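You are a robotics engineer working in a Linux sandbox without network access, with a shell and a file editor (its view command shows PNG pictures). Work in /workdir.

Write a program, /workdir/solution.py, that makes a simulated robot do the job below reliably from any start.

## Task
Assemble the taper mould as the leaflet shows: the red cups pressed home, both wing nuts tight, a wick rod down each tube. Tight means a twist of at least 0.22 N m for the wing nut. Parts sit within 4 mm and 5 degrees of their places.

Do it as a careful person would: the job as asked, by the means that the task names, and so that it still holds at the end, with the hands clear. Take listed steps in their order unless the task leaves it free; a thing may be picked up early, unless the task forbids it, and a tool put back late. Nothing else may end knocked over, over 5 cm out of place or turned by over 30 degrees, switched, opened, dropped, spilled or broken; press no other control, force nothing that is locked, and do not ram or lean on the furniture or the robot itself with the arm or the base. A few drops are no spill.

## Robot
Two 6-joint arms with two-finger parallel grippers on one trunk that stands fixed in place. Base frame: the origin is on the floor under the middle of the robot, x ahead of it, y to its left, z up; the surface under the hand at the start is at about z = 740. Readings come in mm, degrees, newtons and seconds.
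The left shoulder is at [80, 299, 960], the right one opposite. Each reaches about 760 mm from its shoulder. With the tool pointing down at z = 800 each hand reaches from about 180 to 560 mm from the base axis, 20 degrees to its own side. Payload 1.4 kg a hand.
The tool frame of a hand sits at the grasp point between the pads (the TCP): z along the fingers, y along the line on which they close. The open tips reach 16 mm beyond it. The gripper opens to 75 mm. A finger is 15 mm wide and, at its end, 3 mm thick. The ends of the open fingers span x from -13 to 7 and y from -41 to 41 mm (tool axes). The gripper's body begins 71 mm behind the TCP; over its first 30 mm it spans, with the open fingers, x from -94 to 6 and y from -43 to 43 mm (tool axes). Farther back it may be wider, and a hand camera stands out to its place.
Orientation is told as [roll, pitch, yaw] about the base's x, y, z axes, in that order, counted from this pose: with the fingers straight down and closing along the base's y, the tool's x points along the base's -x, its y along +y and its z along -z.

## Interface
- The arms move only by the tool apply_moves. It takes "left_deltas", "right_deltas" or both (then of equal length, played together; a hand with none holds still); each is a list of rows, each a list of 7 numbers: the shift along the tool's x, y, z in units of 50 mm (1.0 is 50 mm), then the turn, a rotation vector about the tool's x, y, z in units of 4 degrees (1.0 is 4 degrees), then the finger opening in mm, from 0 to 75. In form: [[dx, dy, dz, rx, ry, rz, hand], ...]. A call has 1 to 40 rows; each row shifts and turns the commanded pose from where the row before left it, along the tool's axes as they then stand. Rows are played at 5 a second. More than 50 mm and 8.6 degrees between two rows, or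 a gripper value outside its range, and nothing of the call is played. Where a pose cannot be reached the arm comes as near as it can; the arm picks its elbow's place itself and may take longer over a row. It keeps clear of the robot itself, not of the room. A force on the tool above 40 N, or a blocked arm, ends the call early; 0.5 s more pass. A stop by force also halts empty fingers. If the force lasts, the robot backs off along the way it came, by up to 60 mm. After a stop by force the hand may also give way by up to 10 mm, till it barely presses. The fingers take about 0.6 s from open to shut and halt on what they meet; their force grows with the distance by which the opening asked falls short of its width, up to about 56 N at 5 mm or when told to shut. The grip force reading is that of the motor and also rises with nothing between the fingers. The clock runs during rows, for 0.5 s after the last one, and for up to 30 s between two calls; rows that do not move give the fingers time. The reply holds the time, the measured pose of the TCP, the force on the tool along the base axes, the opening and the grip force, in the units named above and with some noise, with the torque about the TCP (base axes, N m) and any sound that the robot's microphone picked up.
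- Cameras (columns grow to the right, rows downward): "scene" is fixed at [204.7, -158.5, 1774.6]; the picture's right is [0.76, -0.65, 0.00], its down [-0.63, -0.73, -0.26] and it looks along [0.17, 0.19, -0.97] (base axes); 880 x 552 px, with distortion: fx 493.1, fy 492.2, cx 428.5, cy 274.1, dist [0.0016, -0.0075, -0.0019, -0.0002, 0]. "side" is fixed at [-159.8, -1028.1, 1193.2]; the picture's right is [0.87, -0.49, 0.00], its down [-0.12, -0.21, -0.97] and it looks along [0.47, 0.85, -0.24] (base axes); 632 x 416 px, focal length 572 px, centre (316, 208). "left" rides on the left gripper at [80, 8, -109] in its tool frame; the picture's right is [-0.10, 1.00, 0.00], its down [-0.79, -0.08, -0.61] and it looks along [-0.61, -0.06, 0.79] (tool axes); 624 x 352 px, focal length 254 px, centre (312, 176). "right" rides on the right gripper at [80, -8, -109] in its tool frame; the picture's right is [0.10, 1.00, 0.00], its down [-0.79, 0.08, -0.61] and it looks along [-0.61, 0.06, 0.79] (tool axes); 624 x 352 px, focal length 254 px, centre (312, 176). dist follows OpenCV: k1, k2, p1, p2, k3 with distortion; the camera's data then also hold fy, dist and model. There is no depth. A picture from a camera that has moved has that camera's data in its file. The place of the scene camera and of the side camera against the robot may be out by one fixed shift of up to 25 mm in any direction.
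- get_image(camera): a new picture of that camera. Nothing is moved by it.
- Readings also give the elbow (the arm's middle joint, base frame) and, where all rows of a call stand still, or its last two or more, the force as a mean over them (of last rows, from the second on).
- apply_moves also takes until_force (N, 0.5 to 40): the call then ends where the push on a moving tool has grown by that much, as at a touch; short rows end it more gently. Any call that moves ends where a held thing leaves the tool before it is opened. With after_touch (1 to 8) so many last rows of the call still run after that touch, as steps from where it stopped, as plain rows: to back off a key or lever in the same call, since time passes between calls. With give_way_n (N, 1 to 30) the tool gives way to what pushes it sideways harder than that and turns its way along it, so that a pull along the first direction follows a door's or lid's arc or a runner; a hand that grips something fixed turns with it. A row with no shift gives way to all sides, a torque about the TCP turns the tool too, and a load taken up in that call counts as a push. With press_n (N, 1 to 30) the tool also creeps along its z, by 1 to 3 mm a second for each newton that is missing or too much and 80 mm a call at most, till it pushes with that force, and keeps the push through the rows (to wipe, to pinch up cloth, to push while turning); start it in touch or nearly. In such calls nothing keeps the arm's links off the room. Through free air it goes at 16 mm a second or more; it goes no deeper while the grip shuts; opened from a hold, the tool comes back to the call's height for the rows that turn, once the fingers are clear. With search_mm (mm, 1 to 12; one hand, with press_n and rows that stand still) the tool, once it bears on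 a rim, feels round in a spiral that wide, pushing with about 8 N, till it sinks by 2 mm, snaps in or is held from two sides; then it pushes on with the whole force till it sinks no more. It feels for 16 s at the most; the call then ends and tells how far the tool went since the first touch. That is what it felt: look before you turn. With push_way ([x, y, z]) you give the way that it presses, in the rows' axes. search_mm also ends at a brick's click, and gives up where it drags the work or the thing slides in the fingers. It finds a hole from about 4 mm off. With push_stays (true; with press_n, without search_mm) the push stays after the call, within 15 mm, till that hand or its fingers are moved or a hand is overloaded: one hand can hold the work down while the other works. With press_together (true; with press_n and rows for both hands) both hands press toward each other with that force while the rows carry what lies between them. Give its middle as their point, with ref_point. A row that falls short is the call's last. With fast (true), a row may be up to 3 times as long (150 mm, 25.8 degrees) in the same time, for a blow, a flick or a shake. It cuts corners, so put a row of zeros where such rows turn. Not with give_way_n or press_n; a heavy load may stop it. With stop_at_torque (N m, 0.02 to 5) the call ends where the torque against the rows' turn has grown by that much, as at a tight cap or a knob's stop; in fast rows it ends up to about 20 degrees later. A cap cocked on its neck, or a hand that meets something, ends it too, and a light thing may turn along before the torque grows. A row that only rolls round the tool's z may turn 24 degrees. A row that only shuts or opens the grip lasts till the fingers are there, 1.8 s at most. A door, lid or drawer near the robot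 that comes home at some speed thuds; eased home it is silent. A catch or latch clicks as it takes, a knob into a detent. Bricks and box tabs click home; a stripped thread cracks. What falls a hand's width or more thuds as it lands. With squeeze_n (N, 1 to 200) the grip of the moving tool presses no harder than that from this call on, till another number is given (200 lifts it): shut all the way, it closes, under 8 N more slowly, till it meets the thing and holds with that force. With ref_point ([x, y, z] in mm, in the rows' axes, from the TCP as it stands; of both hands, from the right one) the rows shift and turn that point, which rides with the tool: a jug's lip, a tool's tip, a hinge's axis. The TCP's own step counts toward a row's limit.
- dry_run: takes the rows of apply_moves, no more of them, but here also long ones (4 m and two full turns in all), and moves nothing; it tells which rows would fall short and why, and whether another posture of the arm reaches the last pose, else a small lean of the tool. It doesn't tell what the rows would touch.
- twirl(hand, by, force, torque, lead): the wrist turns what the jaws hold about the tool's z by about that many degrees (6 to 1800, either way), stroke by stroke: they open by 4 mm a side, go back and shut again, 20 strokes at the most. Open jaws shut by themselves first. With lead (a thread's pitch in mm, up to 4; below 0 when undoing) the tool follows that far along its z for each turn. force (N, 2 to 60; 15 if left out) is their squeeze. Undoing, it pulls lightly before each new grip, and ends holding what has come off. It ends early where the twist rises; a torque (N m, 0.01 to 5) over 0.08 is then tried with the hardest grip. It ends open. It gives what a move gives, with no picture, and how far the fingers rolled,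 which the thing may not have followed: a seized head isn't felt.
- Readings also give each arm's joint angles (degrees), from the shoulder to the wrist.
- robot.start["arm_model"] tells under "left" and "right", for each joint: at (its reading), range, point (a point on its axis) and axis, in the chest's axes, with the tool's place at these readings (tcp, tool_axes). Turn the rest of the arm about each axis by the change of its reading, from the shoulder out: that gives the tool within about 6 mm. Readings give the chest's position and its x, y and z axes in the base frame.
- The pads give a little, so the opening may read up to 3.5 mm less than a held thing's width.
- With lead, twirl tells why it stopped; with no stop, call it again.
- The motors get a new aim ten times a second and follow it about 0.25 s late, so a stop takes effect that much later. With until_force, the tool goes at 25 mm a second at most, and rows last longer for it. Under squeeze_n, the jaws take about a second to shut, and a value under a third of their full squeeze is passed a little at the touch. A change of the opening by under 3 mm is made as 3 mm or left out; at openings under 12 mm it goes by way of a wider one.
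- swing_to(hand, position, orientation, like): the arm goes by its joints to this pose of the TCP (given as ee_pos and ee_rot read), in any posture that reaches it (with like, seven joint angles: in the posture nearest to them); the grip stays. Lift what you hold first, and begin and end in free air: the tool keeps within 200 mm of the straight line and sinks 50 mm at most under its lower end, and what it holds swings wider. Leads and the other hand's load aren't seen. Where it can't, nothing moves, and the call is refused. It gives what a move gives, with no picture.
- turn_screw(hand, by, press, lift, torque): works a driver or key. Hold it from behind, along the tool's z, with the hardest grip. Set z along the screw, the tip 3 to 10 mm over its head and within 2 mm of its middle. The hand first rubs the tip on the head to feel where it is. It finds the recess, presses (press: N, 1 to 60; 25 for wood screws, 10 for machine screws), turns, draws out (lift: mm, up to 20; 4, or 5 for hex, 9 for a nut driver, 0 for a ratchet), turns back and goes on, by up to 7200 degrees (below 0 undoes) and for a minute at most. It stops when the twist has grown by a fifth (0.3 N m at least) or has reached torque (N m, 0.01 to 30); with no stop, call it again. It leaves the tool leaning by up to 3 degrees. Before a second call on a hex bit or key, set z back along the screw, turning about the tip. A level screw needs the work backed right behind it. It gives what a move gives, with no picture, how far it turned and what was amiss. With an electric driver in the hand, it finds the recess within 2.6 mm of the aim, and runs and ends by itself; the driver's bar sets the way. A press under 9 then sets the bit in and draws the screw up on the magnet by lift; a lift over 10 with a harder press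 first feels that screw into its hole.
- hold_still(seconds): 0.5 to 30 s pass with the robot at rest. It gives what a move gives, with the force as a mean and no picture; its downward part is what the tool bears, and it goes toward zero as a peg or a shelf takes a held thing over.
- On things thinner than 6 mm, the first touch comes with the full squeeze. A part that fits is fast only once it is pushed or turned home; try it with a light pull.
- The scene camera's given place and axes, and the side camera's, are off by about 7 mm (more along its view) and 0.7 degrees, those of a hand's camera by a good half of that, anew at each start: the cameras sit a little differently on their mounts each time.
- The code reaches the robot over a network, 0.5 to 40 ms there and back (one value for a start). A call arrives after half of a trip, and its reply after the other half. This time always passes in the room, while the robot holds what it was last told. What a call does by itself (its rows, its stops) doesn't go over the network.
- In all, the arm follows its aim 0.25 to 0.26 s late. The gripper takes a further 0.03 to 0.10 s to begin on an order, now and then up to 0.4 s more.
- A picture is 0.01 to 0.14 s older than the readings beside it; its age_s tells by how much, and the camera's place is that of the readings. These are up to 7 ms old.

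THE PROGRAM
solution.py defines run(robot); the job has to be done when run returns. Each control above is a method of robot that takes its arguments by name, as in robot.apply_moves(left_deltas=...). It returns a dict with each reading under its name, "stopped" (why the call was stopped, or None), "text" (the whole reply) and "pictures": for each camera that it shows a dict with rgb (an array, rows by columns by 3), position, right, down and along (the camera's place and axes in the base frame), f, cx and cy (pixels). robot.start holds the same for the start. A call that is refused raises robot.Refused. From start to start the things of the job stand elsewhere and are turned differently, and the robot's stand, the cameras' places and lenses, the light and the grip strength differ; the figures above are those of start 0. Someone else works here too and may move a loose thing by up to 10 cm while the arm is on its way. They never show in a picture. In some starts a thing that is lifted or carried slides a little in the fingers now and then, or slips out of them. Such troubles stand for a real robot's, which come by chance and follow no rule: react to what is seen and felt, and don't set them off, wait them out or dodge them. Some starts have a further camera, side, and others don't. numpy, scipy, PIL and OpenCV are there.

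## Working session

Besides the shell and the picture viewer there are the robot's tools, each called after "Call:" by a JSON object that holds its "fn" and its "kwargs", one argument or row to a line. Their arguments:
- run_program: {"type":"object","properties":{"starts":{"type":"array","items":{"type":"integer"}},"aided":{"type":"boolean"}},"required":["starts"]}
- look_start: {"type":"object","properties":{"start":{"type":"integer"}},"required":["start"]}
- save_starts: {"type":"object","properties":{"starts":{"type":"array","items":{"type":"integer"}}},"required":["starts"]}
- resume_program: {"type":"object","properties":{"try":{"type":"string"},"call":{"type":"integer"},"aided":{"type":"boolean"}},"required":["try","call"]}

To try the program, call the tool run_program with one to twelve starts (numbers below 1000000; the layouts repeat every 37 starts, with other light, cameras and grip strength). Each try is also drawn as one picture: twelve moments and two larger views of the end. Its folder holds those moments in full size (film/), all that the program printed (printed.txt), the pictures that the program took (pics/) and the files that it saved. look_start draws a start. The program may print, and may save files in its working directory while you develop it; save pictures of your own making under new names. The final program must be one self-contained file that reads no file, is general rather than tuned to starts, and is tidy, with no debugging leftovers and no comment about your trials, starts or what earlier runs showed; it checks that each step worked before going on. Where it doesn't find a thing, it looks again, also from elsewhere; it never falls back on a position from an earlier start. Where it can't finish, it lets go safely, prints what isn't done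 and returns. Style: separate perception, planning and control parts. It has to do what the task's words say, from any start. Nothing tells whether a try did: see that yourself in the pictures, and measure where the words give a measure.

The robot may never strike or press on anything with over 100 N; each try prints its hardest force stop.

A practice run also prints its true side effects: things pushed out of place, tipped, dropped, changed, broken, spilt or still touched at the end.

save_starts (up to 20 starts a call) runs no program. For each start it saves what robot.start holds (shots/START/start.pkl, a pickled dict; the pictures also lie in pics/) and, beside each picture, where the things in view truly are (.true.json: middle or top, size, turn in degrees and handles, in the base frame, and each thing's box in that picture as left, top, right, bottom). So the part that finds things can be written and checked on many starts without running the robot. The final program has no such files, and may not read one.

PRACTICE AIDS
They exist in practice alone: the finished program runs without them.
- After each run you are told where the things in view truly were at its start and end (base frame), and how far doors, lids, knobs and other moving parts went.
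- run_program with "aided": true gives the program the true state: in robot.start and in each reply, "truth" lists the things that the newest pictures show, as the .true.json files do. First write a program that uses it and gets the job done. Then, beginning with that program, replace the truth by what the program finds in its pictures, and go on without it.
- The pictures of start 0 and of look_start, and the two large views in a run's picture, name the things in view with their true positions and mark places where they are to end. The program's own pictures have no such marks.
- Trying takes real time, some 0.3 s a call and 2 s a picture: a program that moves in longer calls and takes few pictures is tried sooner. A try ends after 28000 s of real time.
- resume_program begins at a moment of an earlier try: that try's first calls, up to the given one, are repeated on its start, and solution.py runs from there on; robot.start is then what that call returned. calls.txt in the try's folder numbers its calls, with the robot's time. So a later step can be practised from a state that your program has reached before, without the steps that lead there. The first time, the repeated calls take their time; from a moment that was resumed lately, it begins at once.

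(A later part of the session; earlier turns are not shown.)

```bash
cd /workdir/dev; cat src/f_parts.py
```

```text
# ======================================================================================================
# Perception: the parts
# ======================================================================================================

WORK_AREA, SEARCH_AREA = np.array([(-250, -480), (250, 480)]), np.array([(-290, -600), (350, 600)])
LEAFLET = np.r_[corners((-2, -210, 0), (4, 210, 297)), [(230, -215, 107), (230, 215, 107)]]  # with its rear flap
TUBE_RIM, CUP_BORE = 11.1, 13.3
WIRE = np.outer(np.arange(-18, -102, -3.0), EZ)


def mat_colour(view):
    """The mat's log colour in this view; None if too little of it shows."""
    points, signs = colour_marks()
    points = points[(signs > 0) & view.shows(points)]
    return np.median(np.log(view.sample(view.rgb, view.project(points)) + 12.0), 0) if len(points) > 25 else None


def likeness(view, colour):
    """For each pixel, from -50 to 100, how well it, set against the mat, has the colour of a kind of part."""
    if not view.likenesses:
        tints = cv2.GaussianBlur(np.log(view.rgb + np.float32(12)), (0, 0), 0.7) - np.float32(view.mat_colour)
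        red, yellow, light = tints[..., 0] - tints[..., 1], tints[..., 1] - tints[..., 2], tints[..., 2]
        metal = np.min([(light - 0.25) / 2, 0.34 - red, 0.05 - yellow, 0.3 + yellow], 0)
        brass = np.minimum(yellow - 0.33, 0.75 - red)
        margins = {RED: red - 0.66, BRASS: brass, BLUE: -0.3 - yellow, BRIGHT: metal,
                   MIRROR: np.min([0.42 - red, 0.11 - yellow, 0.3 + yellow], 0)}
        view.likenesses = {key: np.clip(margin * 1500, -50, 100).astype(np.int8) for key, margin in margins.items()}
    return view.likenesses[colour]


def find_leaflet(view):
    """The leaflet that leans behind the board, as a list of pieces."""
    x, y, yaw = grid(np.arange(175, 280, 5.0), np.arange(-200, 201, 8.0), np.arange(-16, 17, 4) * DEG)
    frames = pose(about(EZ, yaw) @ about(EY, 25 * DEG), np.c_[x, y, np.full(len(x), TABLE_TOP)])
    along, up = grid(np.r_[-230, -218, np.linspace(-202, 202, 13), 218, 230], [-20, -8, 8, 20, 50, 80])
    points = carry(frames, np.c_[np.minimum(up, 0), along, np.maximum(up, 0)])
    signs = np.where((abs(along) < 210) & (up > 0), 1, -1)
    scores = (view.sample(likeness(view, BRIGHT), view.project(points)) > 0) * view.shows(points) @ signs
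    return [carry(frames[scores.argmax()], LEAFLET)] if scores.max() > 0.3 * (signs > 0).sum() else []


def ground(points):
    """The height of what a part would lie on at these points."""
    height = np.full(points.shape[:-1], TABLE_TOP, np.float32)
    x, y = points[..., 0], points[..., 1]
    for low, high in bounds([BOARD, BASE, BLOCK, RACK] + RESTS):
        if x.max() > low[0] and x.min() < high[0] and y.max() > low[1] and y.min() < high[1]:
            inset = np.minimum(np.minimum(x - low[0], high[0] - x), np.minimum(y - low[1], high[1] - y))
            height = np.maximum(height, np.minimum(high[2], low[2] + 40 * (inset - 1.5)))
    return height


def lowered(kind, frames):
    """The poses, raised or lowered till the part touches the ground."""
    points = carry(frames, kind.wires)
    return shifted(frames, (ground(points) - points[..., 2]).max(-1)[..., None] * EZ)


def level_around(kind, middle):
    ring = middle + (kind.radius + 4) * heading(np.arange(12) * np.pi / 6)
    return np.ptp(ground(np.r_[ring, (ring + middle) / 2])) < 1


class Patch:
    """The part of a picture round a place, in coarse cells, for trying many poses of a part at once."""

    def __init__(self, view, kind, middle, screens):
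        self.view, self.kind = view, kind
        self.side = 2 * int((1.2 * kind.radius + 10) / kind.grain)
        self.cell = kind.grain * view.scale(middle)
        self.origin = view.project(middle) - self.cell * self.side / 2
        pixels = self.origin + self.cell * (np.stack(grid(*[np.arange(self.side)] * 2), 1) + 0.5)
        points = pos(view.camera) + view.ray(pixels) * view.depth(middle)
        near = screens[(screens[:, 0] < points.max(0) + 250).all(1) & (screens[:, 1] > points.min(0) - 250).all(1)]
        self.open = (view.shows_pixels(pixels) & ~view.behind(points, near)).astype(np.float32)
        values = view.sample(likeness(view, MIRROR if kind is TUBE else kind.colour), pixels) / np.float32(100)
        if kind is TUBE:
            light = np.log(view.sample(view.rgb, pixels)[:, 2] + np.float32(12)).reshape(self.side, -1)
            ridge = cv2.morphologyEx(light, cv2.MORPH_TOPHAT, cv2.getStructuringElement(cv2.MORPH_ELLIPSE, (13, 13)))
            values = np.clip(np.minimum(values, 8 * (ridge.ravel() - 0.2)), -0.5, 1)
        self.values = values * self.open
        self.weight = np.clip(self.cell / 2, 0.2, 2)

    def covered(self, frames, points):
        to_camera = (invert(self.view.camera) @ frames).astype(np.float32)
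        seen = carry(to_camera, points)
        shift = self.view.centre - self.origin + self.view.lens_shift_at(self.origin)
        cells = (seen[..., :2] / np.maximum(seen[..., 2:], 1) * np.float32(self.view.focal / self.cell)
                 + np.float32(shift / self.cell))
        cells = np.clip(cells, 0, self.side - 1).astype(np.int32)
        covered = np.zeros((len(frames), self.side ** 2), np.float32)
        covered[np.arange(len(frames))[:, None], cells[..., 0] * self.side + cells[..., 1]] = 1
        return covered

    def scores(self, frames):
        batches = np.array_split(frames, len(frames) // 100 + 1)
        return np.concatenate([self.covered(batch, self.kind.skin) @ self.values for batch in batches])

    def evidence(self, frame):
        """The share of the part that is in sight, and the share of that which has the part's colour."""
        covered = self.covered(frame[None], self.kind.skin)[0]
        inner, outer = (cv2.dilate(covered.reshape(self.side, -1), np.ones((n, n))).ravel() for n in (5, 9))
        filled, spilt = (cells @ (self.values > 0.34) / max(cells @ self.open, 1) for cells in (covered, outer - inner))
        return covered @ self.open / covered.sum(), filled - spilt * (2 if self.kind is TUBE else 0.5)


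def rim_evidence(view, centres, screens=None, axes=np.eye(3)):
    """For tube rims at these centres: the share in sight, and how well a thin bright ring shows there."""
    spokes = heading(np.arange(16) * np.pi / 8) @ axes.T
    light = view.cue(BRIGHT)
    rings = [centres[:, None] + radius * spokes for radius in (TUBE_RIM, TUBE_RIM - 4, TUBE_RIM + 4)]
    rim, inner, outer = (cv2.remap(light, view.project(ring).astype(np.float32), None, cv2.INTER_LINEAR)
                         for ring in rings)
    seen = view.shows(rings[0]) & view.shows(rings[2]) & (unit(pos(view.camera) - rings[0]) @ axes[:, 2] > 0.5)
    if screens is not None:
        seen &= ~view.behind(rings[0].reshape(-1, 3), screens).reshape(seen.shape)
    ridge = np.clip((rim - np.maximum(inner, outer)) / 0.2, -0.5, 1)
    ridge[view.sample(likeness(view, RED), view.project(rings[0])) > 0] = 0
    return seen.mean(1), 1.2 * (ridge * seen).sum(1) / np.maximum(seen.sum(1), 1)


def wire_evidence(view, frames):
    """For poses of a rod: how many mm of its wire are in sight, and along how many a thin brass line shows."""
    points, brass = carry(frames, WIRE), view.cue(BRASS, 0.7)
    pixels, scales = view.project(points), view.scale(points)
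    steps = np.gradient(pixels, axis=-2)
    across = unit(steps[..., ::-1] * (1, -1) + 1e-9) * (2 * scales + 2)[..., None]
    left, middle, right = (view.sample(brass, pixels + side * across) for side in (-1, 0, 1))
    lengths = norm(steps) / scales * view.shows(points)
    return lengths.sum(-1), (lengths * np.clip((middle - np.maximum(left, right)) / 0.15, 0, 1)).sum(-1)


def standing_tubes(view):
    """Poses at which a view shows the rim of a tube that stands on the mat, the clearest first."""
    top = MAT_TOP + 82
    light = view.cue(BRIGHT)
    ridges = (cv2.morphologyEx(light, cv2.MORPH_TOPHAT, np.ones((3 + 2 * int(2 * view.scale(top * EZ)),) * 2)) > 0.15)
    x, y = grid(np.arange(-170, 190, 1.5), np.arange(-400, 400, 1.5))
    floor, shape = np.c_[x, y, np.full(len(x), top)], (len(np.unique(x)), -1)
    marked = (view.sample(ridges, view.project(floor)) & view.shows(floor)).reshape(shape).astype(np.float32)
    ring = (abs(norm(np.stack(np.mgrid[-9:10, -9:10], -1)) * 1.5 - TUBE_RIM) < 1.0).astype(np.float32)
    votes = cv2.filter2D(marked, -1, ring / ring.sum()).ravel()
    centres = floor[np.argsort(-votes)[:min(4000, (votes > 0.25).sum())]]
    frames = []
    if len(centres):
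        share, quality = rim_evidence(view, centres)
        quality = quality * (share > 0.75)
        while quality.max() > 0.5 and len(frames) < 8:
            best = centres[quality.argmax()]
            frames.append(pose(position=best - 41 * EZ))
            quality[norm(centres - best) < 20] = 0
    return frames


def racked_rod(x, yaw=np.pi / 2):
    return pose(about(EZ, yaw), (x, RACK[:, 1].mean(), MAT_TOP - ROD.vertices[:, 2].min()))


def resting_plate():
    return pose(about(EZ, np.pi / 2), np.concatenate(RESTS).mean(0) * (1, 0, 0) + (RESTS[0][:, 2].max() + 4) * EZ)


def standing_rods(view):
    """The poses that suit a view best for rods in the holes of the rack."""
    frames = []
    for x in RACK_HOLES:
        turned = racked_rod(x, np.arange(0, 180, 10) * DEG)
        if view.shows(pos(turned[0])):
            frames.append(turned[Patch(view, ROD, pos(turned[0]), FIXED_SCREENS).scores(turned).argmax()])
    return frames


def stands(part, kind):
    return part.kind is kind and part.tilt < 25 * DEG


def evidence(view, part, screens):
    """How much of a part a view should show, and how well it does show it there (both from 0 to 1)."""
    if view.depth(part.middle) < 50 or norm(view.project(part.middle) - view.centre) > norm(view.size):
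        return 0.0, 0.0
    findings = [] if stands(part, TUBE) else [Patch(view, part.kind, part.middle, screens).evidence(part.frame)]
    if part.kind is TUBE:
        end = part.frame @ pose(about(EX, np.pi * (axis_of(part.frame) @ (pos(view.camera) - part.middle) < 0)))
        x, y = grid(*[np.arange(-2, 2.1, 1.0)] * 2)
        share, quality = rim_evidence(view, carry(end, np.c_[x, y, np.full(len(x), 41)]), screens, rot(end))
        findings.append((share.mean(), quality.max()))
    return max(findings, key=lambda finding: (finding[0] > 0.5) * (finding[1] + 9))


def blobs(view, kind, known, area):
    """The middle pixels of the patches of a kind's colour that no known piece explains, the largest first."""
    mask = view.paint(((likeness(view, kind.colour) > 0) & (view.free > 0)).astype(np.uint8), known, 0, 2)
    if view.scale(MAT_TOP * EZ + pos(view.camera) * (1, 1, 0)) > 0.8:
        mask = cv2.morphologyEx(mask, cv2.MORPH_OPEN, np.ones((3, 3)))
    _, _, stats, pixels = cv2.connectedComponentsWithStats(mask)
    places = view.at_height(pixels, MAT_TOP + 10)
    sizes = stats[:, cv2.CC_STAT_AREA] / view.scale(places) ** 2 / (len(kind.skin) * (0.7 * kind.grain) ** 2 / 4)
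    inside = ((places[:, :2] > area[0]) & (places[:, :2] < area[1])).all(1)
    order = [i for i in np.argsort(-np.minimum(sizes, 1)) if i and inside[i] and 0.12 < sizes[i] < 6]
    return pixels[order[:8]]


def attitudes(kind, rests, any_way):
    """Orientations to try for a part: as it rests on level ground, or leaning in any way."""
    yaws = about(EZ, np.arange(0, 360, 15 if kind is not PLATE else 5) * DEG)
    resting = np.concatenate([yaws @ swing(up, EZ) for up in rests])
    if kind is PLATE:
        return np.concatenate(resting @ about(EX, np.arange(0, 91, 30)[:, None] * DEG))
    if not any_way:
        return resting
    yaw, tilt, spin = grid(np.arange(0, 360, 24) * DEG, np.arange(25, 160, 22) * DEG,
                           np.arange(0, 1 if kind.round else 180, 22.5) * DEG)
    return np.r_[resting, about(EZ, yaw) @ about(EX, tilt) @ about(EZ, spin)]


def nearest_rest(kind, frames):
    """For each pose, the direction that would point up if the part settled, in the board's frame."""
    ups = rot(frames)[..., 2, :]
    rests = np.r_[kind.rests, np.array(kind.rests) * (-1, -1, 1 if kind in (NUT, ROD) else -1)]
    rests = rests + 0 * ups[..., None, :]
    if kind.round:
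        rests[..., 1, :] = unit(ups * (1, 1, 0) + 1e-6 * EX)
    nearest = np.take_along_axis(rests, (rests * ups[..., None, :]).sum(-1).argmax(-1)[..., None, None], -2)
    return (rot(frames) @ np.swapaxes(nearest, -1, -2))[..., 0]


def unrest(kind, frames):
    return angle_between(nearest_rest(kind, frames), EZ)


def levelled(kind, frame):
    middle, rotation = carry(frame, kind.middle), swing(nearest_rest(kind, frame), EZ) @ rot(frame)
    return pose(rotation, middle - rotation @ kind.middle)


def hollowness(view, frames):
    """For the end of a cup that faces the camera: how much darker it is inside its rim, and how well it shows.

    The latter is negative where that end is the one that should be closed.
    """
    facing = (unit(pos(view.camera) - pos(frames)) * axis_of(frames)).sum(-1)
    end = 15 * np.sign(facing)[:, None, None] * axis_of(frames)[:, None]
    spokes = heading(np.arange(16) * np.pi / 8)
    rim, bore = (carry(frames, ring) + end for ring in (14.3 * spokes, np.r_[10.5 * spokes, 6 * spokes[::2]]))
    seen = (view.shows(rim) & (view.sample(likeness(view, RED), view.project(rim)) > 0)).mean(1)
    rim, bore = (np.log(view.sample(view.rgb, view.project(ring))[..., 0] + 12.0) for ring in (rim, bore))
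    step = np.percentile(rim, 30, axis=1) - np.percentile(bore, 15, axis=1)
    return np.clip(step / 0.5, 0, 1), np.sign(facing) * np.clip((abs(facing) - 0.25) / 0.3, 0, 1) * seen ** 2


def onto_ray(kind, rotations, eye, ray):
    """The poses with these orientations in which a part touches the ground and has its middle on a ray."""
    frames = lowered(kind, pose(rotations, eye + ray * (MAT_TOP + 5 - eye[2]) / ray[2]))
    for _ in range(2):
        middles = carry(frames, kind.middle)
        frames = lowered(kind, shifted(frames, eye + ray * ((middles[:, 2] - eye[2]) / ray[2])[:, None] - middles))
    return frames


def search_rod(views, eye, ray, screens):
    """The pose of a fallen rod with its flag on a ray. The wire tells which way it lies or leans."""
    def rate_wires(frames):
        findings = [wire_evidence(view, frames) for view in views]
        return sum(patch.weight * (found - 0.3 * sought) for patch, (sought, found) in zip(patches, findings))

    def rate(frames):
        scores = rate_wires(frames) + sum(patch.weight * patch.scores(frames) for patch in patches) / 2
        ends = carry(frames, ROD.body), carry(frames, WIRE)
        airborne = sum((points[..., 2] - ground(points)).min(-1) for points in ends)
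        return scores - abs(scores) * 0.02 * np.clip(airborne - 3, 0, 10)

    def rods(yaw, tilt, spin):
        return onto_ray(ROD, about(EZ, yaw * DEG) @ about(EX, tilt * DEG) @ about(EZ, spin * DEG), eye, ray)

    patches = [Patch(view, ROD, pos(rods(*np.array([[0], [90], [0]]))[0]), screens) for view in views]
    angles = np.stack(grid(np.arange(0, 360, 2.0), np.arange(66, 140, 4.0), (0, 90)))
    angles = angles[:, np.argsort(-rate_wires(rods(*angles)))[:60]]
    for steps in (grid([0], [0], range(0, 180, 30)), grid((-1, 0, 1), (-2, 0, 2), (-15, 0, 15))):
        angles = (angles[:, :, None] + np.array(steps)[:, None]).reshape(3, -1)
        angles = angles[:, np.argsort(-rate(rods(*angles)))[:12]]
    return rods(*angles)[0]


def search_pose(kind, views, eye, ray, screens, random, rests=None):
    """The pose, on the ground and near a ray, at which a part suits the colours in the views best.

    With rests, only poses in which one of these directions of the part points up are tried.
    """
    def rate(frames):
        scores = sum(patch.weight * patch.scores(frames) for patch in patches)
        for patch in patches * (kind is CUP):
            step, shown = hollowness(patch.view, frames)
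            scores += 20 * patch.weight * step * np.maximum(shown, 0) * (axis_of(frames)[:, 2] > 0.5)
        middles = carry(frames, kind.middle)
        unlikely = 0.08 * np.minimum(unrest(kind, frames) / (12 * DEG), 1) + 0.01 * (middles[:, 2] - ground(middles))
        return scores - abs(scores) * unlikely

    if kind is ROD:
        return search_rod(views, eye, ray, screens)
    rough = eye + ray * (MAT_TOP + 5 - eye[2]) / ray[2]
    any_way = rests is None and (kind is NUT or (kind is CUP and not level_around(kind, rough)))
    rests = kind.rests[kind is TUBE:] if rests is None else rests
    frames = onto_ray(kind, attitudes(kind, rests, any_way), eye, ray)
    middle = np.median(carry(frames, kind.middle), 0)
    patches = [Patch(view, kind, middle, screens) for view in views]
    scores = rate(frames)
    for size in (1.0, 0.8, 0.6, 0.4, 0.25):
        kept = np.argsort(-scores)[:int(4 + 20 * size ** 2)]
        parents = frames[np.resize(kept, 120)]
        steps = random.normal(size=(120, 6)) * size * np.r_[4, 4, 0, np.full(3, min(10, 220 / kind.radius) * DEG)]
        steps[:, 3:5] *= any_way * (random.random((120, 1)) < 0.6)
        children = nudged(parents, steps)
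        children = shifted(children, steps[:, :3] + carry(parents, kind.middle) - carry(children, kind.middle))
        children = lowered(kind, children)
        frames, scores = np.r_[frames[kept], children], np.r_[scores[kept], rate(children)]
    return frames[scores.argmax()]


def turn_top_up(part):
    """Makes the open end of a cup, or the upper end of a tube, its top."""
    votes = axis_of(part.frame)[2] + 0.1
    if part.kind is CUP:
        findings = [(*hollowness(view, part.frame[None]), view.scale(part.middle)) for view in part.views]
        seen = sum((2 * step[0] - 1) * shown[0] * scale ** 2 for step, shown, scale in findings)
        votes = 1e-3 * votes + (seen if abs(seen) > part.assurance else part.assurance)
        part.assurance = min(abs(votes), 1.0)
    part.frame = part.frame @ pose(about(EX, np.pi * (part.kind.round and votes < 0)))


def part_edges(view, kind, frame):
    """The edges that a part with this pose shows in a view."""
    pieces = [carry(frame, piece) for piece in kind.pieces]
    end = np.sign(axis_of(frame) @ (pos(view.camera) - pos(frame)))
    upper = frame if end > 0 else frame @ pose(about(EX, np.pi))
    facing = abs(unit(pos(view.camera) - carry(upper, kind.vertices[:, 2].max() * EZ)) @ axis_of(frame)) > 0.3
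    edges = [silhouette_edges(view, pieces[:kind.stout], MIRROR if kind is TUBE else kind.colour)]
    if kind is CUP and end > 0 and facing:
        edges.append(moved_edges(frame, circle_edges(15 * EZ, CUP_BORE, HOLE_IN_WOOD)))
    if kind is TUBE and facing:
        rims = np.r_[circle_edges(41 * EZ, 12, BRIGHT, 32), circle_edges(41 * EZ, 10.2, -np.array(BRIGHT), 32)]
        edges = edges * int(abs(axis_of(frame)[2]) < 0.5) + [moved_edges(upper, rims)]
    if kind is ROD and axis_of(frame)[2] < 0.9:
        edges.append(silhouette_edges(view, pieces[2:], BRASS, 5.0))
    if kind is PLATE:
        holes = [circle_edges((x, 0, 4), 13.3, DARK) for x in SOCKETS]
        edges.append(moved_edges(upper, np.concatenate(holes)))
    return np.concatenate(edges)


def fit_part(part, starts, doubt, screens, reaches=(5, 3, 2), squash=1.0):
    """The best fit of a part to the edges in its views, of those that begin at these poses."""
    def outline(view, frame):
        edges = part_edges(view, part.kind, frame)
        edges[:, 0, 1] *= squash
        in_socket = (edges[:, 0, 2] < BLOCK_TOP) & (part.place is not None)
        return edges[~view.behind(edges[:, 0], screens) & ~in_socket]

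    fits = [fit_pose(part.views, outline, start, doubt, reaches) for start in starts]
    return max(fits, key=lambda fit: 3 * fit.found - fit.sought)


def fit_lying_tube(part, frames, screens):
    """Shifts a lying tube from these poses, along itself and across, to where its edges suit best.

    Its colour tells little, as it mirrors what lies round it.
    """
    def best(frames, across, along):
        sides = unit(np.cross(axis_of(frames), EZ))
        starts = shifted(frames, along[:, None, None] * axis_of(frames) + across[:, None, None] * sides)
        starts = lowered(TUBE, starts.reshape(-1, 4, 4))
        return fit_part(part, starts, spread((5, 5, 0.3), (0.2, 0.2, 10)), screens, (9, 4, 2)).frame[None]

    frames = best(np.array(frames), *grid([-7, 0, 7], [-18, 0, 18]))
    frames = best(frames, *grid([0], np.arange(-30, 31, 6)))
    return best(frames, *grid([-4, 0, 4], [-4, 0, 4]))[0]


def fit_fallen_plate(part, screens):
    """The best fit of the guide plate at any roll round its length, near where its first view shows it."""
    def best(starts):
        return fit_part(part, lowered(PLATE, starts), spread(6, 6), screens, (9, 5, 3, 2))

    eye, level = pos(part.views[0].camera), about(EZ, yaw_of(part.frame))
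    rolled = onto_ray(PLATE, level @ about(EX, np.arange(-75, 91, 15) * DEG), eye, part.middle - eye)
    fit = best(np.concatenate([shifted(rolled, across * level[:, 1]) for across in (-10, -5, 0, 5, 10)]))
    fit = best(fit.frame @ pose(position=np.outer(np.arange(-16, 17, 4), EX)))
    fit.frame = fit.frame @ pose(about(EX, np.pi * (axis_of(fit.frame)[2] < 0)))
    return fit


def aligned(kind, frame, like):
    """Of the poses that look the same for a kind of part, the nearest to another."""
    if kind.round and axis_of(frame) @ axis_of(like) < 0:
        frame = frame @ pose(about(EX, np.pi))
    if kind.round:
        return pose(swing(axis_of(like), axis_of(frame)) @ rot(like), pos(frame))
    return frame @ pose(about(EZ, np.pi * (frame[:3, 0] @ like[:3, 0] < 0)))


def outline_share(view, part, screens):
    """The share of a part's outline that a view shows about where it should be."""
    fit = fit_part(replace(part, views=[view]), [part.frame], spread((2, 2, 0.5), (1, 1, 4)), screens)
    return fit.found / max(fit.sought, 20)


def fit_held(view, seat, kind, frame, opening):
    """The pose of a held part in the tool's frame. It is thought to be the given one, but may have slid or swung."""
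    close = copy.copy(view)
    close.camera, close.free = seat, np.ones_like(view.free)
    part, screens = Part(kind, frame, [close]), bounds(finger_pieces(opening) + HAND_BODY)
    doubt, pads = spread((1.2, 0.6, 1.2), (1.0, 2.0, 1.0)), pose(position=(-1, 0, 8))
    squash = min((opening + 1) / np.ptp(CUP.vertices[:, 1]), 1) if kind is CUP else 1
    fit = fit_part(part, [frame], doubt, screens, (6, 3, 2), squash)
    steps = np.array([0] if kind is TUBE else [-1, 0, 1])  # a tube's rim tells too little of its distance
    x, z, swung = grid(4 * steps, 5 * steps, np.arange(-3, 4) * min(250 / kind.radius, 13) * DEG)
    slid = frame @ pose(position=np.outer(np.arange(-9, 10) * kind.radius / 12, EZ))
    for starts in [slid] * kind.round + [pads @ pose(about(EY, swung), np.c_[x, 0 * x, z]) @ invert(pads) @ frame]:
        if fit.share < 0.45:
            other = fit_part(part, starts, doubt, screens, (6, 3, 2), squash)
            fit = other if other.share > 0.55 and other.found > fit.found + 15 else fit
    return fit
```

```bash
cd /workdir/dev; cat src/m_arm.py; cat harness.py; cat full.py r1.py lg.sh; cat t90.py
```

```text
# ======================================================================================================
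# Control: one arm
# ======================================================================================================

JOINT_STIFFNESS = np.array([80, 80, 80, 10, 10, 10]) * 1e3
JOINT_DRAG = np.array([0.25, 0.7, 0.6, 0.45, 0.42, 0.44]) * DEG
MOST_BIAS, END_MARGIN, MOST_MISS = 1.2 * DEG, 1.0 * DEG, 12.0
ROWS_PER_CALL = 40
MOST_ROWS = 300  # after which the small errors of rows may have added up
ROW_UNITS = np.repeat([50, 4 * DEG], 3)
ROW_GRAIN = np.repeat([0.1, 0.01 * DEG], 3)  # rows in whole steps of this are followed exactly
SHAKE = JOINT_DRAG * (1.6, 1, -1, 1, 1, 1)
PULSE = np.array([0.25, 0.5, 0.7, 0.85, 1, 1, 0.75, 0.5, 0.25, 0])


def check(stopped):
    if stopped:
        raise Interrupted(stopped)


def within_row_limits(start, commands):
    """The joint vectors, with further ones between those that lie too far apart for one row."""
    while True:
        starts = np.r_[start[None], commands[:-1]]
        steps = difference(forward(commands), forward(starts))
        counts = np.maximum(norm(steps[:, :3]) / 48, norm(steps[:, 3:]) / (8.4 * DEG)).astype(int) + 1
        if counts.max() == 1:
            return commands
        commands = np.concatenate([np.linspace(a, b, count + 1)[1:] for a, b, count in zip(starts, commands, counts)])


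class Arm:
    """Moves one arm by its joints, keeps track of what it was last told, and learns where it truly is."""

    def __init__(self, robot, side, board, random):
        self.robot, self.side, self.random, self.sounds = robot, side, random, ""
        self._read(robot.start)
        self.command, self.command_known, self.rows_played = self.joints, False, 0
        self.opening, self.bias = WIDE_OPEN, np.zeros(6)
        picture = robot.start["pictures"][side]
        seat = invert(shoulder_frame(side) @ forward(self.joints)) @ View(picture).camera
        self.model = ArmModel(invert(board) @ shoulder_frame(side), seat)

    def _read(self, reply):
        def reading(name):
            return np.array(reply[f"{self.side}_{name}"], float)

        joints = read_joints(self.side, reading("joint angles"))
        reported = invert(shoulder_frame(self.side)) @ read_pose(reading("ee_pos"), reading("ee_rot"))
        weights = 1 / np.r_[np.full(3, 0.12), np.full(3, 0.08 * DEG)]
        slopes, gap = jacobian(joints) * weights[:, None], difference(reported, forward(joints)) * weights
        self.joints = joints + np.linalg.solve(slopes.T @ slopes + np.eye(6) / (0.07 * DEG) ** 2, slopes.T @ gap)
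        self.moment, self.angles = reading("moment"), reading("joint angles")
        self.width, self.reply = float(reading("gripper_width")), reply
        self.sounds += " ".join(line for line in reply["text"].splitlines() if line.startswith("heard"))

    @property
    def lags(self):
        return self.command - self.joints

    @property
    def tool(self):
        return self.model.tool(self.joints, self.lags)

    def within_range(self, joints):
        """The nearest joint readings at which no joint, as read or as it truly stands, is at its end."""
        errors = self.model.true_joints(joints) - joints
        return np.clip(joints, JOINT_LOW + END_MARGIN - errors.clip(max=0), JOINT_HIGH - END_MARGIN - errors.clip(0))

    def play(self, commands, opening=None, **options):
        """Plays one row for each commanded joint vector. Gives the reason if the robot stopped it early."""
        self.opening = self.opening if opening is None else float(np.clip(opening, 0, WIDE_OPEN))
        commands = within_row_limits(self.command, self.within_range(np.array(commands)))
        for first in range(0, len(commands), ROWS_PER_CALL):
            rows, frame = [], forward(self.command)
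            for goal in forward(commands[first:first + ROWS_PER_CALL]):
                step = (difference(invert(frame) @ goal, np.eye(4)) / ROW_GRAIN).round() * ROW_GRAIN
                frame = frame @ nudged(np.eye(4), step)
                rows.append([*(step / ROW_UNITS).tolist(), self.opening])
            try:
                self._read(self.robot.apply_moves(**{f"{self.side}_deltas": rows}, **options))
            except self.robot.Refused as refusal:
                return str(refusal)
            self.command, self.rows_played = inverse(frame)[0], self.rows_played + len(rows)
            if self.reply["stopped"]:
                self.command, self.command_known = self.joints, False
                return self.reply["stopped"]
            if "out of reach" in self.reply["text"]:
                self.command, self.command_known = self.joints + self.bias, False
        return None

    def rest(self, rows=1, opening=None, **options):
        return self.play([self.command] * rows, opening, **options)

    def anchor(self):
        """Tells the robot the present pose outright, so that the rows start from a known one. In free air only."""
        frame = shoulder_frame(self.side) @ forward(self.joints)
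        joints = self.joints
        try:
            self._read(self.robot.swing_to(hand=self.side, position=pos(frame).tolist(),
                                           orientation=pose_angles(frame).tolist(), like=self.angles.tolist()))
        except self.robot.Refused:
            return
        self.command, self.command_known, self.rows_played = joints, not self.reply["stopped"], 0
        self.bias = np.clip(self.bias, -MOST_BIAS / 2, MOST_BIAS / 2)

    def paced(self, path, speed):
        """Rows along a path of joint vectors, eased at both ends, at about this many mm for each row."""
        path = np.r_[self.command[None], path]
        frames = forward(path)
        steps = difference(frames[1:], frames[:-1])
        lengths = np.max([norm(steps[:, :3]), 290 * norm(steps[:, 3:]), 290 * abs(np.diff(path, axis=0)).max(1)], 0)
        run = np.r_[0, np.cumsum(lengths + 1e-6)]
        count = int(run[-1] / speed) + 2
        pace = np.minimum(1, np.minimum(np.arange(count) + 1, count - np.arange(count)) / 2.5)
        stations = np.cumsum(pace) / pace.sum() * run[-1]
        return np.stack([np.interp(stations, run, column) for column in path.T], 1)

    def follow(self, path, speed=30.0, opening=None, **options):
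        """Moves along a path of joint readings, leading each joint by what its friction holds it back."""
        path = np.r_[self.joints[None], path]
        lead, leads = self.lags - self.bias, []
        for step in np.diff(path, axis=0):
            lead = np.clip(lead + 3 * step, -JOINT_DRAG, JOINT_DRAG)
            leads.append(lead)
        return self.play(self.paced(path[1:] + self.bias + leads, speed), opening, **options)

    def shake(self, path, rocking=SHAKE):
        """Rocks the joints as they go along a path, less and less at its end, so that friction leaves them there."""
        swings = np.r_[np.full(len(path) - 1, 1.6), np.linspace(1.6, 0.6, 7), 0]
        path = np.r_[path, [path[-1]] * 7]
        return self.play(path + (swings * (-1.0) ** np.arange(len(swings))[::-1])[:, None] * rocking)

    def creep(self, tools, point=(0, 0, 0), weight=0.0):
        """Shakes along poses near the present one. The first joint, whose play is the worst, stays where it is.

        The others make up for it at a point that rides with the tool, and bear down on it with a weight (N).
        Gives the readings that they aimed at.
        """
        joints = self.model.solve(tools)[0]
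        slopes = jacobian(self.joints, point) * np.repeat([1, 40], 3)[:, None]
        lack = joints[:, 0] - self.joints[0] - self.model.play(self.lags)[0]
        joints[:, 1:] += lack[:, None] * np.linalg.lstsq(slopes[:, 1:], slopes[:, 0], rcond=None)[0]
        commands = np.c_[np.full(len(joints), self.command[0]), (joints + self.bias)[:, 1:]]
        check(self.shake(commands + self.yielding(-weight * EZ, point), SHAKE * (np.arange(6) > 0)))
        return joints[-1]

    def miss(self, goal, point):
        return norm((carry(self.tool, point) - carry(goal, point)) * (1, 1, 0.5))

    def settle(self, goal, point=(0, 0, 0), tolerance=0.6, tries=4):
        """Brings a point that rides with the tool to its place at the goal pose."""
        for attempt in range(tries):
            aimed = self.model.solve(goal)[0]
            if attempt == 0 and abs(aimed[0] - self.joints[0]) > 0.25 * DEG:
                check(self.shake((aimed + self.bias)[None]))
            else:
                aimed = self.creep(goal[None], point)
            if self.miss(goal, point) > MOST_MISS:
                raise Interrupted("something is in the hand's way")
            self.bias[1:] += (aimed - self.joints)[1:] * (0.6 if attempt == 0 else 0.4)
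            self.bias = np.clip(self.bias, -MOST_BIAS, MOST_BIAS)
            if self.miss(goal, point) < tolerance:
                break

    def sink(self, goal, point=(0, 0, 0), step=2.5):
        """Creeps straight down to a pose."""
        height = max(pos(self.tool)[2] - pos(goal)[2], 0)
        heights = np.linspace(height, 0, int(height / step) + 2)[1:]
        self.creep(shifted(goal, heights[:, None] * EZ), point)

    def dip(self, goal, point, depth):
        """Swings a point of the tool down through its place at a pose, from this far above it to as far below.

        The shoulder alone does it, since one joint keeps to its way better than several do.
        """
        fall = rot(self.model.shoulder()) @ jacobian(self.joints, point)[:3, 1]
        self.settle(shifted(goal, depth * fall / fall[2]), point, tries=3)
        angle = (carry(goal, point)[2] - carry(self.tool, point)[2] - depth) / fall[2] + JOINT_DRAG[1]
        check(self.play(self.command + np.outer(np.r_[1:7, 6] / 6 * angle, np.arange(6) == 1)))

    def line(self, goal):
        """The joint readings along a straight way of the tool, as far as the arm can follow it."""
        step = difference(goal, self.tool)
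        count = int(max(norm(step[:3]), 290 * norm(step[3:])) / 8) + 1
        path, _, stretch = self.model.solve(blend(self.tool, goal, np.arange(count + 1) / count))
        possible = (self.within_range(path) == path).all(1) & (stretch > 0)
        return path[1:max(np.argmin(np.r_[True, possible[1:], False]), 2)]

    def yielding(self, force, point):
        """How far the command has to lead the joints for a point that rides with the tool to exert this force."""
        return force @ rot(self.model.shoulder()) @ jacobian(self.joints, point)[:3] / JOINT_STIFFNESS

    def push(self, force, point, aslant=0.0):
        """Pushes down with a point of the tool for a moment; a little outward too, where that spares the wrist.

        Gives the reason if the robot stopped the push.
        """
        shoulder = self.model.shoulder()
        lever = carry(self.tool, point) - carry(shoulder, chain(self.model.true_joints(self.joints))[0][3])
        outward = unit((pos(self.tool) - pos(shoulder)) * (1, 1, 0))
        way = np.clip(lever @ outward / -lever[2], 0, aslant) * outward - EZ
        return self.play(self.command + PULSE[:, None] * self.yielding(force * way, point))

    def heard(self, sound):
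        """Whether a sound came since it was last asked for."""
        came, self.sounds = sound in self.sounds, self.sounds.replace(sound, "")
        return came

    def picture(self):
        """A view of the hand's camera, with the hand itself hidden, placed by what is known of the arm."""
        picture = self.robot.get_image(camera=self.side)["pictures"][self.side]
        view = View(picture)
        if self.width > WIDE_OPEN - 1 and len(self.model.seat_sightings) < 6:
            fit = locate_seat(picture, self.model.nominal_seat)
            if fit.share > 0.6:
                self.model.learn_seat(fit.frame, fit.information)
        view.camera = self.model.seat()
        view.hide(finger_pieces(self.width), 5)
        view.hide(HAND_BODY, 16)
        view.camera = self.model.camera(self.joints, self.lags)
        return view

    def locate(self, view):
        """Finds from the board where the camera of the latest view truly was. Tells whether that is known well."""
        doubt = self.model.camera_doubt(self.joints, self.lags)
        fit = locate_camera(view, doubt, self.random)
        if fit.surprise > 60 or fit.found < 0.45 * fit.sought - 8:
            fit = max(fit, locate_camera(view, doubt + spread(12, 3), self.random), key=lambda f: f.found)
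            if fit.found < max(100, 0.65 * fit.sought):
                return False
        if fit.found < np.clip(0.7 * fit.sought, 20, 50):
            return np.trace(doubt[:3, :3]) < 4 ** 2
        self.model.learn(self.joints, self.lags, fit.frame, fit.information)
        view.camera = fit.frame
        return True
"""dev harness: logging, checkpoints, truth comparison"""
import gzip,sys,pickle,time,os,traceback,functools
sys.path.insert(0,'/workdir/dev')
import importlib.util,shutil
if not os.path.exists('mould.py') and os.getcwd()!='/workdir': shutil.copy('/workdir/dev/mould.py','mould_used.py')
import mould
from mould import *
cv2.setNumThreads(1)
np.set_printoptions(precision=1,suppress=True,linewidth=220)
NAME={'cup':CUP,'tube':TUBE,'nut':NUT,'rod':ROD,'plate':PLATE}
KN={k.name:k for k in KINDS}
Kind.__reduce__=lambda self:(kind_named,(self.name,))
def kind_named(n): return KN[n]
class St: cap=3000; calls=0; t=0; truth=[]; base=None; log=None; rec=[]; nv=0; job=None
def log(*a):
    if St.log is None: St.log=open('log.txt','w')
    print(f'{St.calls:4d} {St.t:4.0f}',*a,file=St.log,flush=True)
class Spy:
    def __init__(s,r): s.r=r; s.start=r.start; s.Refused=r.Refused; s.note(r.start)
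    def note(s,rep):
        St.t=rep.get('t',St.t) or St.t
        T=rep.get('truth')
        if T is not None and St.base is not None:
            T=T['things'] if isinstance(T,dict) else T
            St.truth=[(next((k for n,k in NAME.items() if n in t['name']),None),np.array(t['centre'])-St.base,t['yaw'],t['tilt']) for t in T]
    def __getattr__(s,n):
        if n=='r': raise AttributeError
        f=getattr(s.r,n)
        def g(**k):
            rep=f(**k); St.calls+=1; s.note(rep)
            snd=[l for l in rep['text'].split('\n') if l.startswith('heard')]
            snd+=[l[:150] for l in rep['text'].split('\n') if 'reach' in l or 'short' in l]
            if St.t>St.cap: raise RuntimeError('time cap')
            if snd or rep.get('stopped'): log('   !!',rep.get('stopped') or '',*snd)
            return rep
        return g
    def __reduce__(s): return (int,(0,))
def centre(kind,frame): V=kind.vertices; return carry(frame,(V.min(0)+V.max(0))/2)
def vs_truth(kind,frame):
    c=centre(kind,frame); L=[t for t in St.truth if t[0] is kind]
    s=f'{kind.name.split()[-1]} {c} tilt {angle_between(axis_of(frame),EZ)/DEG:.0f}'
    if L:
        t=min(L,key=lambda t:norm(t[1]-c))
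        if norm(t[1]-c)<40: s+=f' err {c-t[1]} ttilt {t[3]} tyaw {t[2]:.0f}'
    return s
def state(a):
    return f'tcp {pos(a.tool)} sl {slant(a.tool)/DEG:.0f} F {a.force} M {(a.moment*100).round().astype(int)} w {a.width} g {a.reply[a.side+"_finger_force"]:.0f}'
def safe(f,*a,**k):
    try: f(*a,**k)
    except Exception as e: log('LOGERR',repr(e))
def wrap(cls,name,after=None,before=None):
    if not hasattr(cls,name): return
    f=getattr(cls,name)
    @functools.wraps(f)
    def g(self,*a,**k):
        if before: safe(before,self,*a,**k)
        t0=time.process_time(); r=f(self,*a,**k); St.cpu=time.process_time()-t0
        if after: safe(after,self,r,*a,**k)
        return r
    setattr(cls,name,g)
def held(h): return ' held '+vs_truth(h.part.kind,h.arm.tool@invert(h.grip)) if h.part else ''
def after_observe(h,v,*a,**k):
    if v is None: log('  LOOK FAILED'); return
    f=St.fit; v.held=St.held; s=f'  look{St.nv} {h.arm.side[0]} '+(f'{f.found}/{f.sought} s{f.surprise:.0f} m{pos(v.camera@invert(h.arm.model.seat()))-pos(h.arm.tool)}' if f else '')+f' cpu{St.cpu:.1f}'
    if h.part and hasattr(v,'held'): s+=f' hf {v.held.found}/{v.held.sought} s{v.held.surprise:.0f} d{difference(v.held.frame,invert(h.grip))/[1,1,1,DEG,DEG,DEG]}'+held(h)
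    log(s+' n='+''.join(str(len(h.workspace.loose(k))) for k in(CUP,TUBE,PLATE,NUT,ROD)))
    os.makedirs('views',exist_ok=True)
    w=copy.copy(v); w.likenesses={}; w.rgb=cv2.imencode('.png',v.rgb)[1]; w.free=cv2.imencode('.png',v.free)[1]
    w.side,w.width,w.seat,w.tool,w.truth=h.arm.side,h.arm.width,h.arm.model.seat(),h.arm.tool,St.truth
    w.hold=(h.part.kind,h.grip) if h.part else None; w.parts=[(p.kind,p.frame,p.place) for p in h.workspace.parts]
    pickle.dump(w,open(f'views/{St.nv:03d}.pkl','wb')); St.nv+=1
def load_view(path):
    w=pickle.load(open(path,'rb')); w.rgb=cv2.imdecode(w.rgb,1); w.free=cv2.imdecode(w.free,0); return w
def after_play(a,r,*x,**k): St.rec.append((St.calls,St.t,a.side,a.command,a.joints,a.bias.copy(),a.force,a.moment,a.width,a.tool))
def checkpoint(job,*a,**k):
    if not St.ck: return
    os.makedirs('ck',exist_ok=True)
    for h in job.hands.values(): h.arm.reply={k:v for k,v in h.arm.reply.items() if k!='pictures'}
    with gzip.open(f'ck/{St.calls}.pkl','wb',compresslevel=1) as f: f.write(pickle.dumps((job,St.calls,St.base)))
    log('checkpoint',St.calls)
St.ck=True
View.__getstate__=lambda v:{**v.__dict__,'likenesses':{}}
def load_ck(path):
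    b=open(path,'rb').read(); job,c,base=pickle.loads(gzip.decompress(b) if b[:2]==b'\x1f\x8b' else b); W=job.workspace
    if not hasattr(job.planner,'used_rests'):
        job.planner.used_rests=[]
        for h in job.hands.values(): h.place=None; h.failures=0; h.arm.sounds=''
        for p in W.parts: p.fast=p.__dict__.get('tight',False) or (p.kind is CUP and p.place is not None)
    if not hasattr(W,'lost'): W.lost={}; W.held=next((h.part for h in job.hands.values() if h.part),None); job.unsurveyed=[]
    if not hasattr(job,'first_looks'):
        job.first_looks=[]
        for h in job.hands.values(): h.arm.rows_played=0; h.arm.angles=np.array(h.arm.reply[h.arm.side+'_joint angles'])
    if not hasattr(W,'sought'): W.sought=None
    for p in W.parts:
        if 'checked' not in p.__dict__ and p.place is not None: p.checked=True; p.fast=p.fast or p.kind is ROD
    return job,c,base
def go(job,begin=False,kinds=ORDER):
    try:
        mould.ORDER=tuple(kinds); job.work(); done=not any(job.left(k) for k in kinds); job.end(); log('DONE' if done else 'NOT DONE'); print('done',done)
    except Exception as e:
        log(traceback.format_exc()); print(repr(e))
    inventory(job); finish()
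def resume(robot,path):
    job,St.calls,St.base=load_ck(path); job.robot=Spy(robot)
    for h in job.hands.values(): h.arm.robot=job.robot
    return job
def finish(): pickle.dump(St.rec,open('rec.pkl','wb')); log('cpu',round(time.process_time()))
def record(name,slot):
    f=getattr(mould,name)
    def g(*a,**k):
        r=f(*a,**k); setattr(St,slot,r); return r
    setattr(mould,name,g)
St.fit=St.held=None
Arm.force=property(lambda a:np.array(a.reply[a.side+'_wrist_force']))
def install():
    record('locate_camera','fit'); record('fit_held','held')
    wrap(Arm,'anchor',lambda a,r:log('  anchored',a.side,a.command_known,a.lags/DEG),lambda a:log('  anchoring',a.rows_played,a.lags/DEG,a.bias/DEG))
    wrap(Hand,'observe',after_observe); wrap(Arm,'play',after_play)
    wrap(Arm,'settle',lambda a,r,g,p=(0,0,0),**k:log('  settled',carry(a.tool,p)-carry(g,p),state(a)))
    wrap(Arm,'sink',lambda a,r,g,p=(0,0,0),*x,**k:log('  sunk',carry(a.tool,p)-carry(g,p),state(a)))
    wrap(Hand,'grasp',lambda h,r,p:log(' took',state(h.arm)),lambda h,p:log('TAKE',p.side,vs_truth(p.part.kind,p.part.frame),f'cost {p.cost:.1f} slant {slant(p.tool)/DEG:.0f} open {p.opening:.0f}'))
    wrap(Planner,'revised',lambda P,r,p,b:log('  revised',vs_truth(p.part.kind,p.part.frame)))
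    wrap(Planner,'plan_taking',lambda P,r,*a,**k:log(f'planned cpu{St.cpu:.1f} {r.cost:.1f}'))
    wrap(Planner,'plan_putting',lambda P,r,s,p,g,*a:log(f' PUT {r.place}{"" if r.for_good else "w"} cost {r.cost:.1f} cpu{St.cpu:.1f}',*( (pos(r.goal),f'slant {slant(r.goal@g)/DEG:.0f}') if r.goal is not None else ())))
    wrap(Planner,'plan_riddance',lambda P,r,s,p,g:log(f' RIDDANCE cost {r.cost:.1f}',pos(r.goal),f'slant {slant(r.goal@g)/DEG:.0f}'))
    wrap(Hand,'holds_back',lambda h,r,g:log('  holds back',r,state(h.arm)))
    wrap(Hand,'press_home',lambda h,r,*a,**k:log('  pressed',state(h.arm)))
    wrap(Hand,'twist_down',lambda h,r,g,l,w:log(f'  twisted {w} h {h.height_over(g):.1f}',r,(carry(h.arm.tool,h.foot())-pos(g))[:2]),lambda h,g,l,w:log(f'  at h {h.height_over(g):.1f}') if h.height_over(g)>l else None)
    wrap(Hand,'stir',lambda h,r,g,rad:log('  stirred',rad,f'{h.height_over(g):.1f}',state(h.arm)))
    wrap(Job,'inspect',lambda j,r,p,*a,**k:log(' inspected',p))
    wrap(Workspace,'_shown_in_place',lambda W,r,p,v:log(f'  confirm {p.kind.name} yaw {yaw_of(p.frame)/DEG:.0f} ev '+' '.join('%.2f'%x for x in r),vs_truth(p.kind,p.frame)) if p in W.parts or min(r)>.4 else None)
    wrap(Arm,'push',lambda a,r,f,*x,**k:log('  pushed',f,state(a)))
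    def conf(W,r,p,v):
        if hasattr(p,'check'):
            (sh,q),f=p.check; log(f'  confirm {p.kind.name} yaw {yaw_of(f.frame)/DEG:.0f} ev {sh:.2f} {q:.2f} fit {f.found}/{f.sought} d{difference(f.frame,p.frame)/[1,1,1,DEG,DEG,DEG]}',vs_truth(p.kind,p.frame))
    wrap(Workspace,'lose',None,lambda W,p:log('  LOSE',vs_truth(p.kind,p.frame)))
    wrap(Job,'search',lambda j,r,k:log(' searched',k.name,'missing',j.workspace.missing(k)),lambda j,k:log('SEARCH',k.name))
    wrap(Planner,'plan_turning',lambda P,r,n:log(f'TURN {r.side} lean {r.lean/DEG:.0f} cost {r.cost:.1f}'))
    wrap(NutTurner,'stroke',lambda t,r,s:log('  stroke',r,f'roll {t.roll/DEG:.0f} yaw {yaw_of(t.nut.frame)/DEG:.0f}',vs_truth(NUT,t.nut.frame),f'tcpz {pos(t.arm.tool)[2]:.1f}'))
    wrap(NutTurner,'wrench',lambda t,r:log('  wrenched',r,state(t.arm)),lambda t:log('  wrench',state(t.arm)))
    wrap(Job,'step',lambda j,r,k:checkpoint(j)); wrap(Job,'recover',lambda j,r,k:checkpoint(j))
    mould.print=lambda *a:log('INTERR' if 'again' in str(a[0]) else 'SAYS',*a,*([] if sys.exc_info()[0] in (None,Interrupted) else ['UNFORESEEN',traceback.format_exc()]))
    wrap(Hand,'let_go',lambda h,r,*a,**k:log('  let go',vs_truth(r.kind,r.frame),state(h.arm)))
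def spy(robot):
    T=robot.start.get('truth')
    if T is not None:
        T=T['things'] if isinstance(T,dict) else T
        c=[t for t in T if t['name']=='guide plate'][0]['centre']; St.base=np.array([c[0]-127,c[1],0.])
    return Spy(robot)
def inventory(job):
    for p in job.workspace.parts: log('   *',p.place,vs_truth(p.kind,p.frame))
import sys
sys.path.insert(0,'/workdir/dev')
from harness import *
install()
def run(robot):
    robot=spy(robot)
    go(Job(robot,look_for_board(robot)),True)
import sys
sys.path.insert(0,'/workdir/dev')
from harness import *
install()
CK={137:'028_start137/ck/322',128:'028_start128/ck/310',134:'028_start134/ck/401'}
def run(robot):
    go(resume(robot,'/workdir/runs/%s.pkl'%open('/workdir/dev/ck.txt').read().strip()),kinds=(CUP,TUBE,PLATE))
#!/bin/bash
# lg.sh run from to [pattern]
grep -E "${4:-sunk|pressed|settled|INTERR|!!|PUT|TAKE|let go|held|Error}" /workdir/runs/$1/log.txt | sed -E 's/cpu[0-9.]+ //; s/ M \[[^]]*\]//; s/ tyaw -?[0-9]+//; s/ n=[0-9]+//; s/ +/ /g; s/\[ /[/g' | awk -v a=$2 -v b=$3 '$1>=a && $1<=b' | cut -c1-${W:-165}
# Monte Carlo: fallen parts, can they be taken?
from harness import *
import glob,re,time
kindname,N,seed=sys.argv[1],int(sys.argv[2]),int(sys.argv[3]); kind=NAME[kindname]; rng=np.random.default_rng(seed)
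def stage_ck(run):
    L=open(run+'/log.txt').read().split('\n'); ck=None; cks=[]
    for l in L:
        if 'checkpoint' in l: ck=l.split()[-1]
        if re.search(r'TAKE \w+ '+kindname,l): cks.append(ck)
    return run+'/ck/'+cks[len(cks)//2]+'.pkl'
def fallen(W,part):
    while True:
        lo,hi={'rod':((-140,-370),(160,110)),'nut':((-140,-330),(160,170)),'tube':((-140,-110),(160,370)),'cup':((-140,-110),(160,370))}[kindname]
        xy=rng.uniform(lo,hi); up={'rod':ROD.rests[int(rng.random()<.15)],'nut':NUT.rests[rng.integers(4)],'tube':EX,'cup':CUP.rests[int(rng.random()<.7)]}[kindname]
        R=about(EZ,rng.uniform(0,7))@swing(up,EZ); f=pose(R,np.r_[xy,760]-R@kind.middle); f=lowered(kind,f)
        P=carry(f,kind.wires)
        if (ground(P)==MAT_TOP).all() and Obstacles([p for q in W.parts if q is not part for p in q.pieces]+FIXTURES+[BASE]+RESTS,[]).gaps(np.pad(P,((0,0),(0,1)))[None])[0]>0.3: return f
if __name__=='__main__':
  runs=sorted(glob.glob('/workdir/runs/037_start*')); res=[]
  for n in range(N):
    run=runs[n%12]; job,_,base=load_ck(stage_ck(run)); W=job.workspace; W.held=None
    for q in W.loose(kind)[:1]: W.parts.remove(q)
    part=Part(kind,None,assurance=1.0); part.frame=fallen(W,part); W.parts.append(part); t=time.process_time()
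    T=job.planner.plan_taking([part]); res.append(T.cost)
    if T.cost>60: print(run[-3:],base[:2],'mid',part.middle,'axis',axis_of(part.frame),'cost %.0f'%T.cost,'cpu %.1f'%(time.process_time()-t),flush=True)
  res=np.array(res); print(kindname,'inf',np.isinf(res).mean(),'>60',(res>60).mean(),'>30',(res>30).mean())
```

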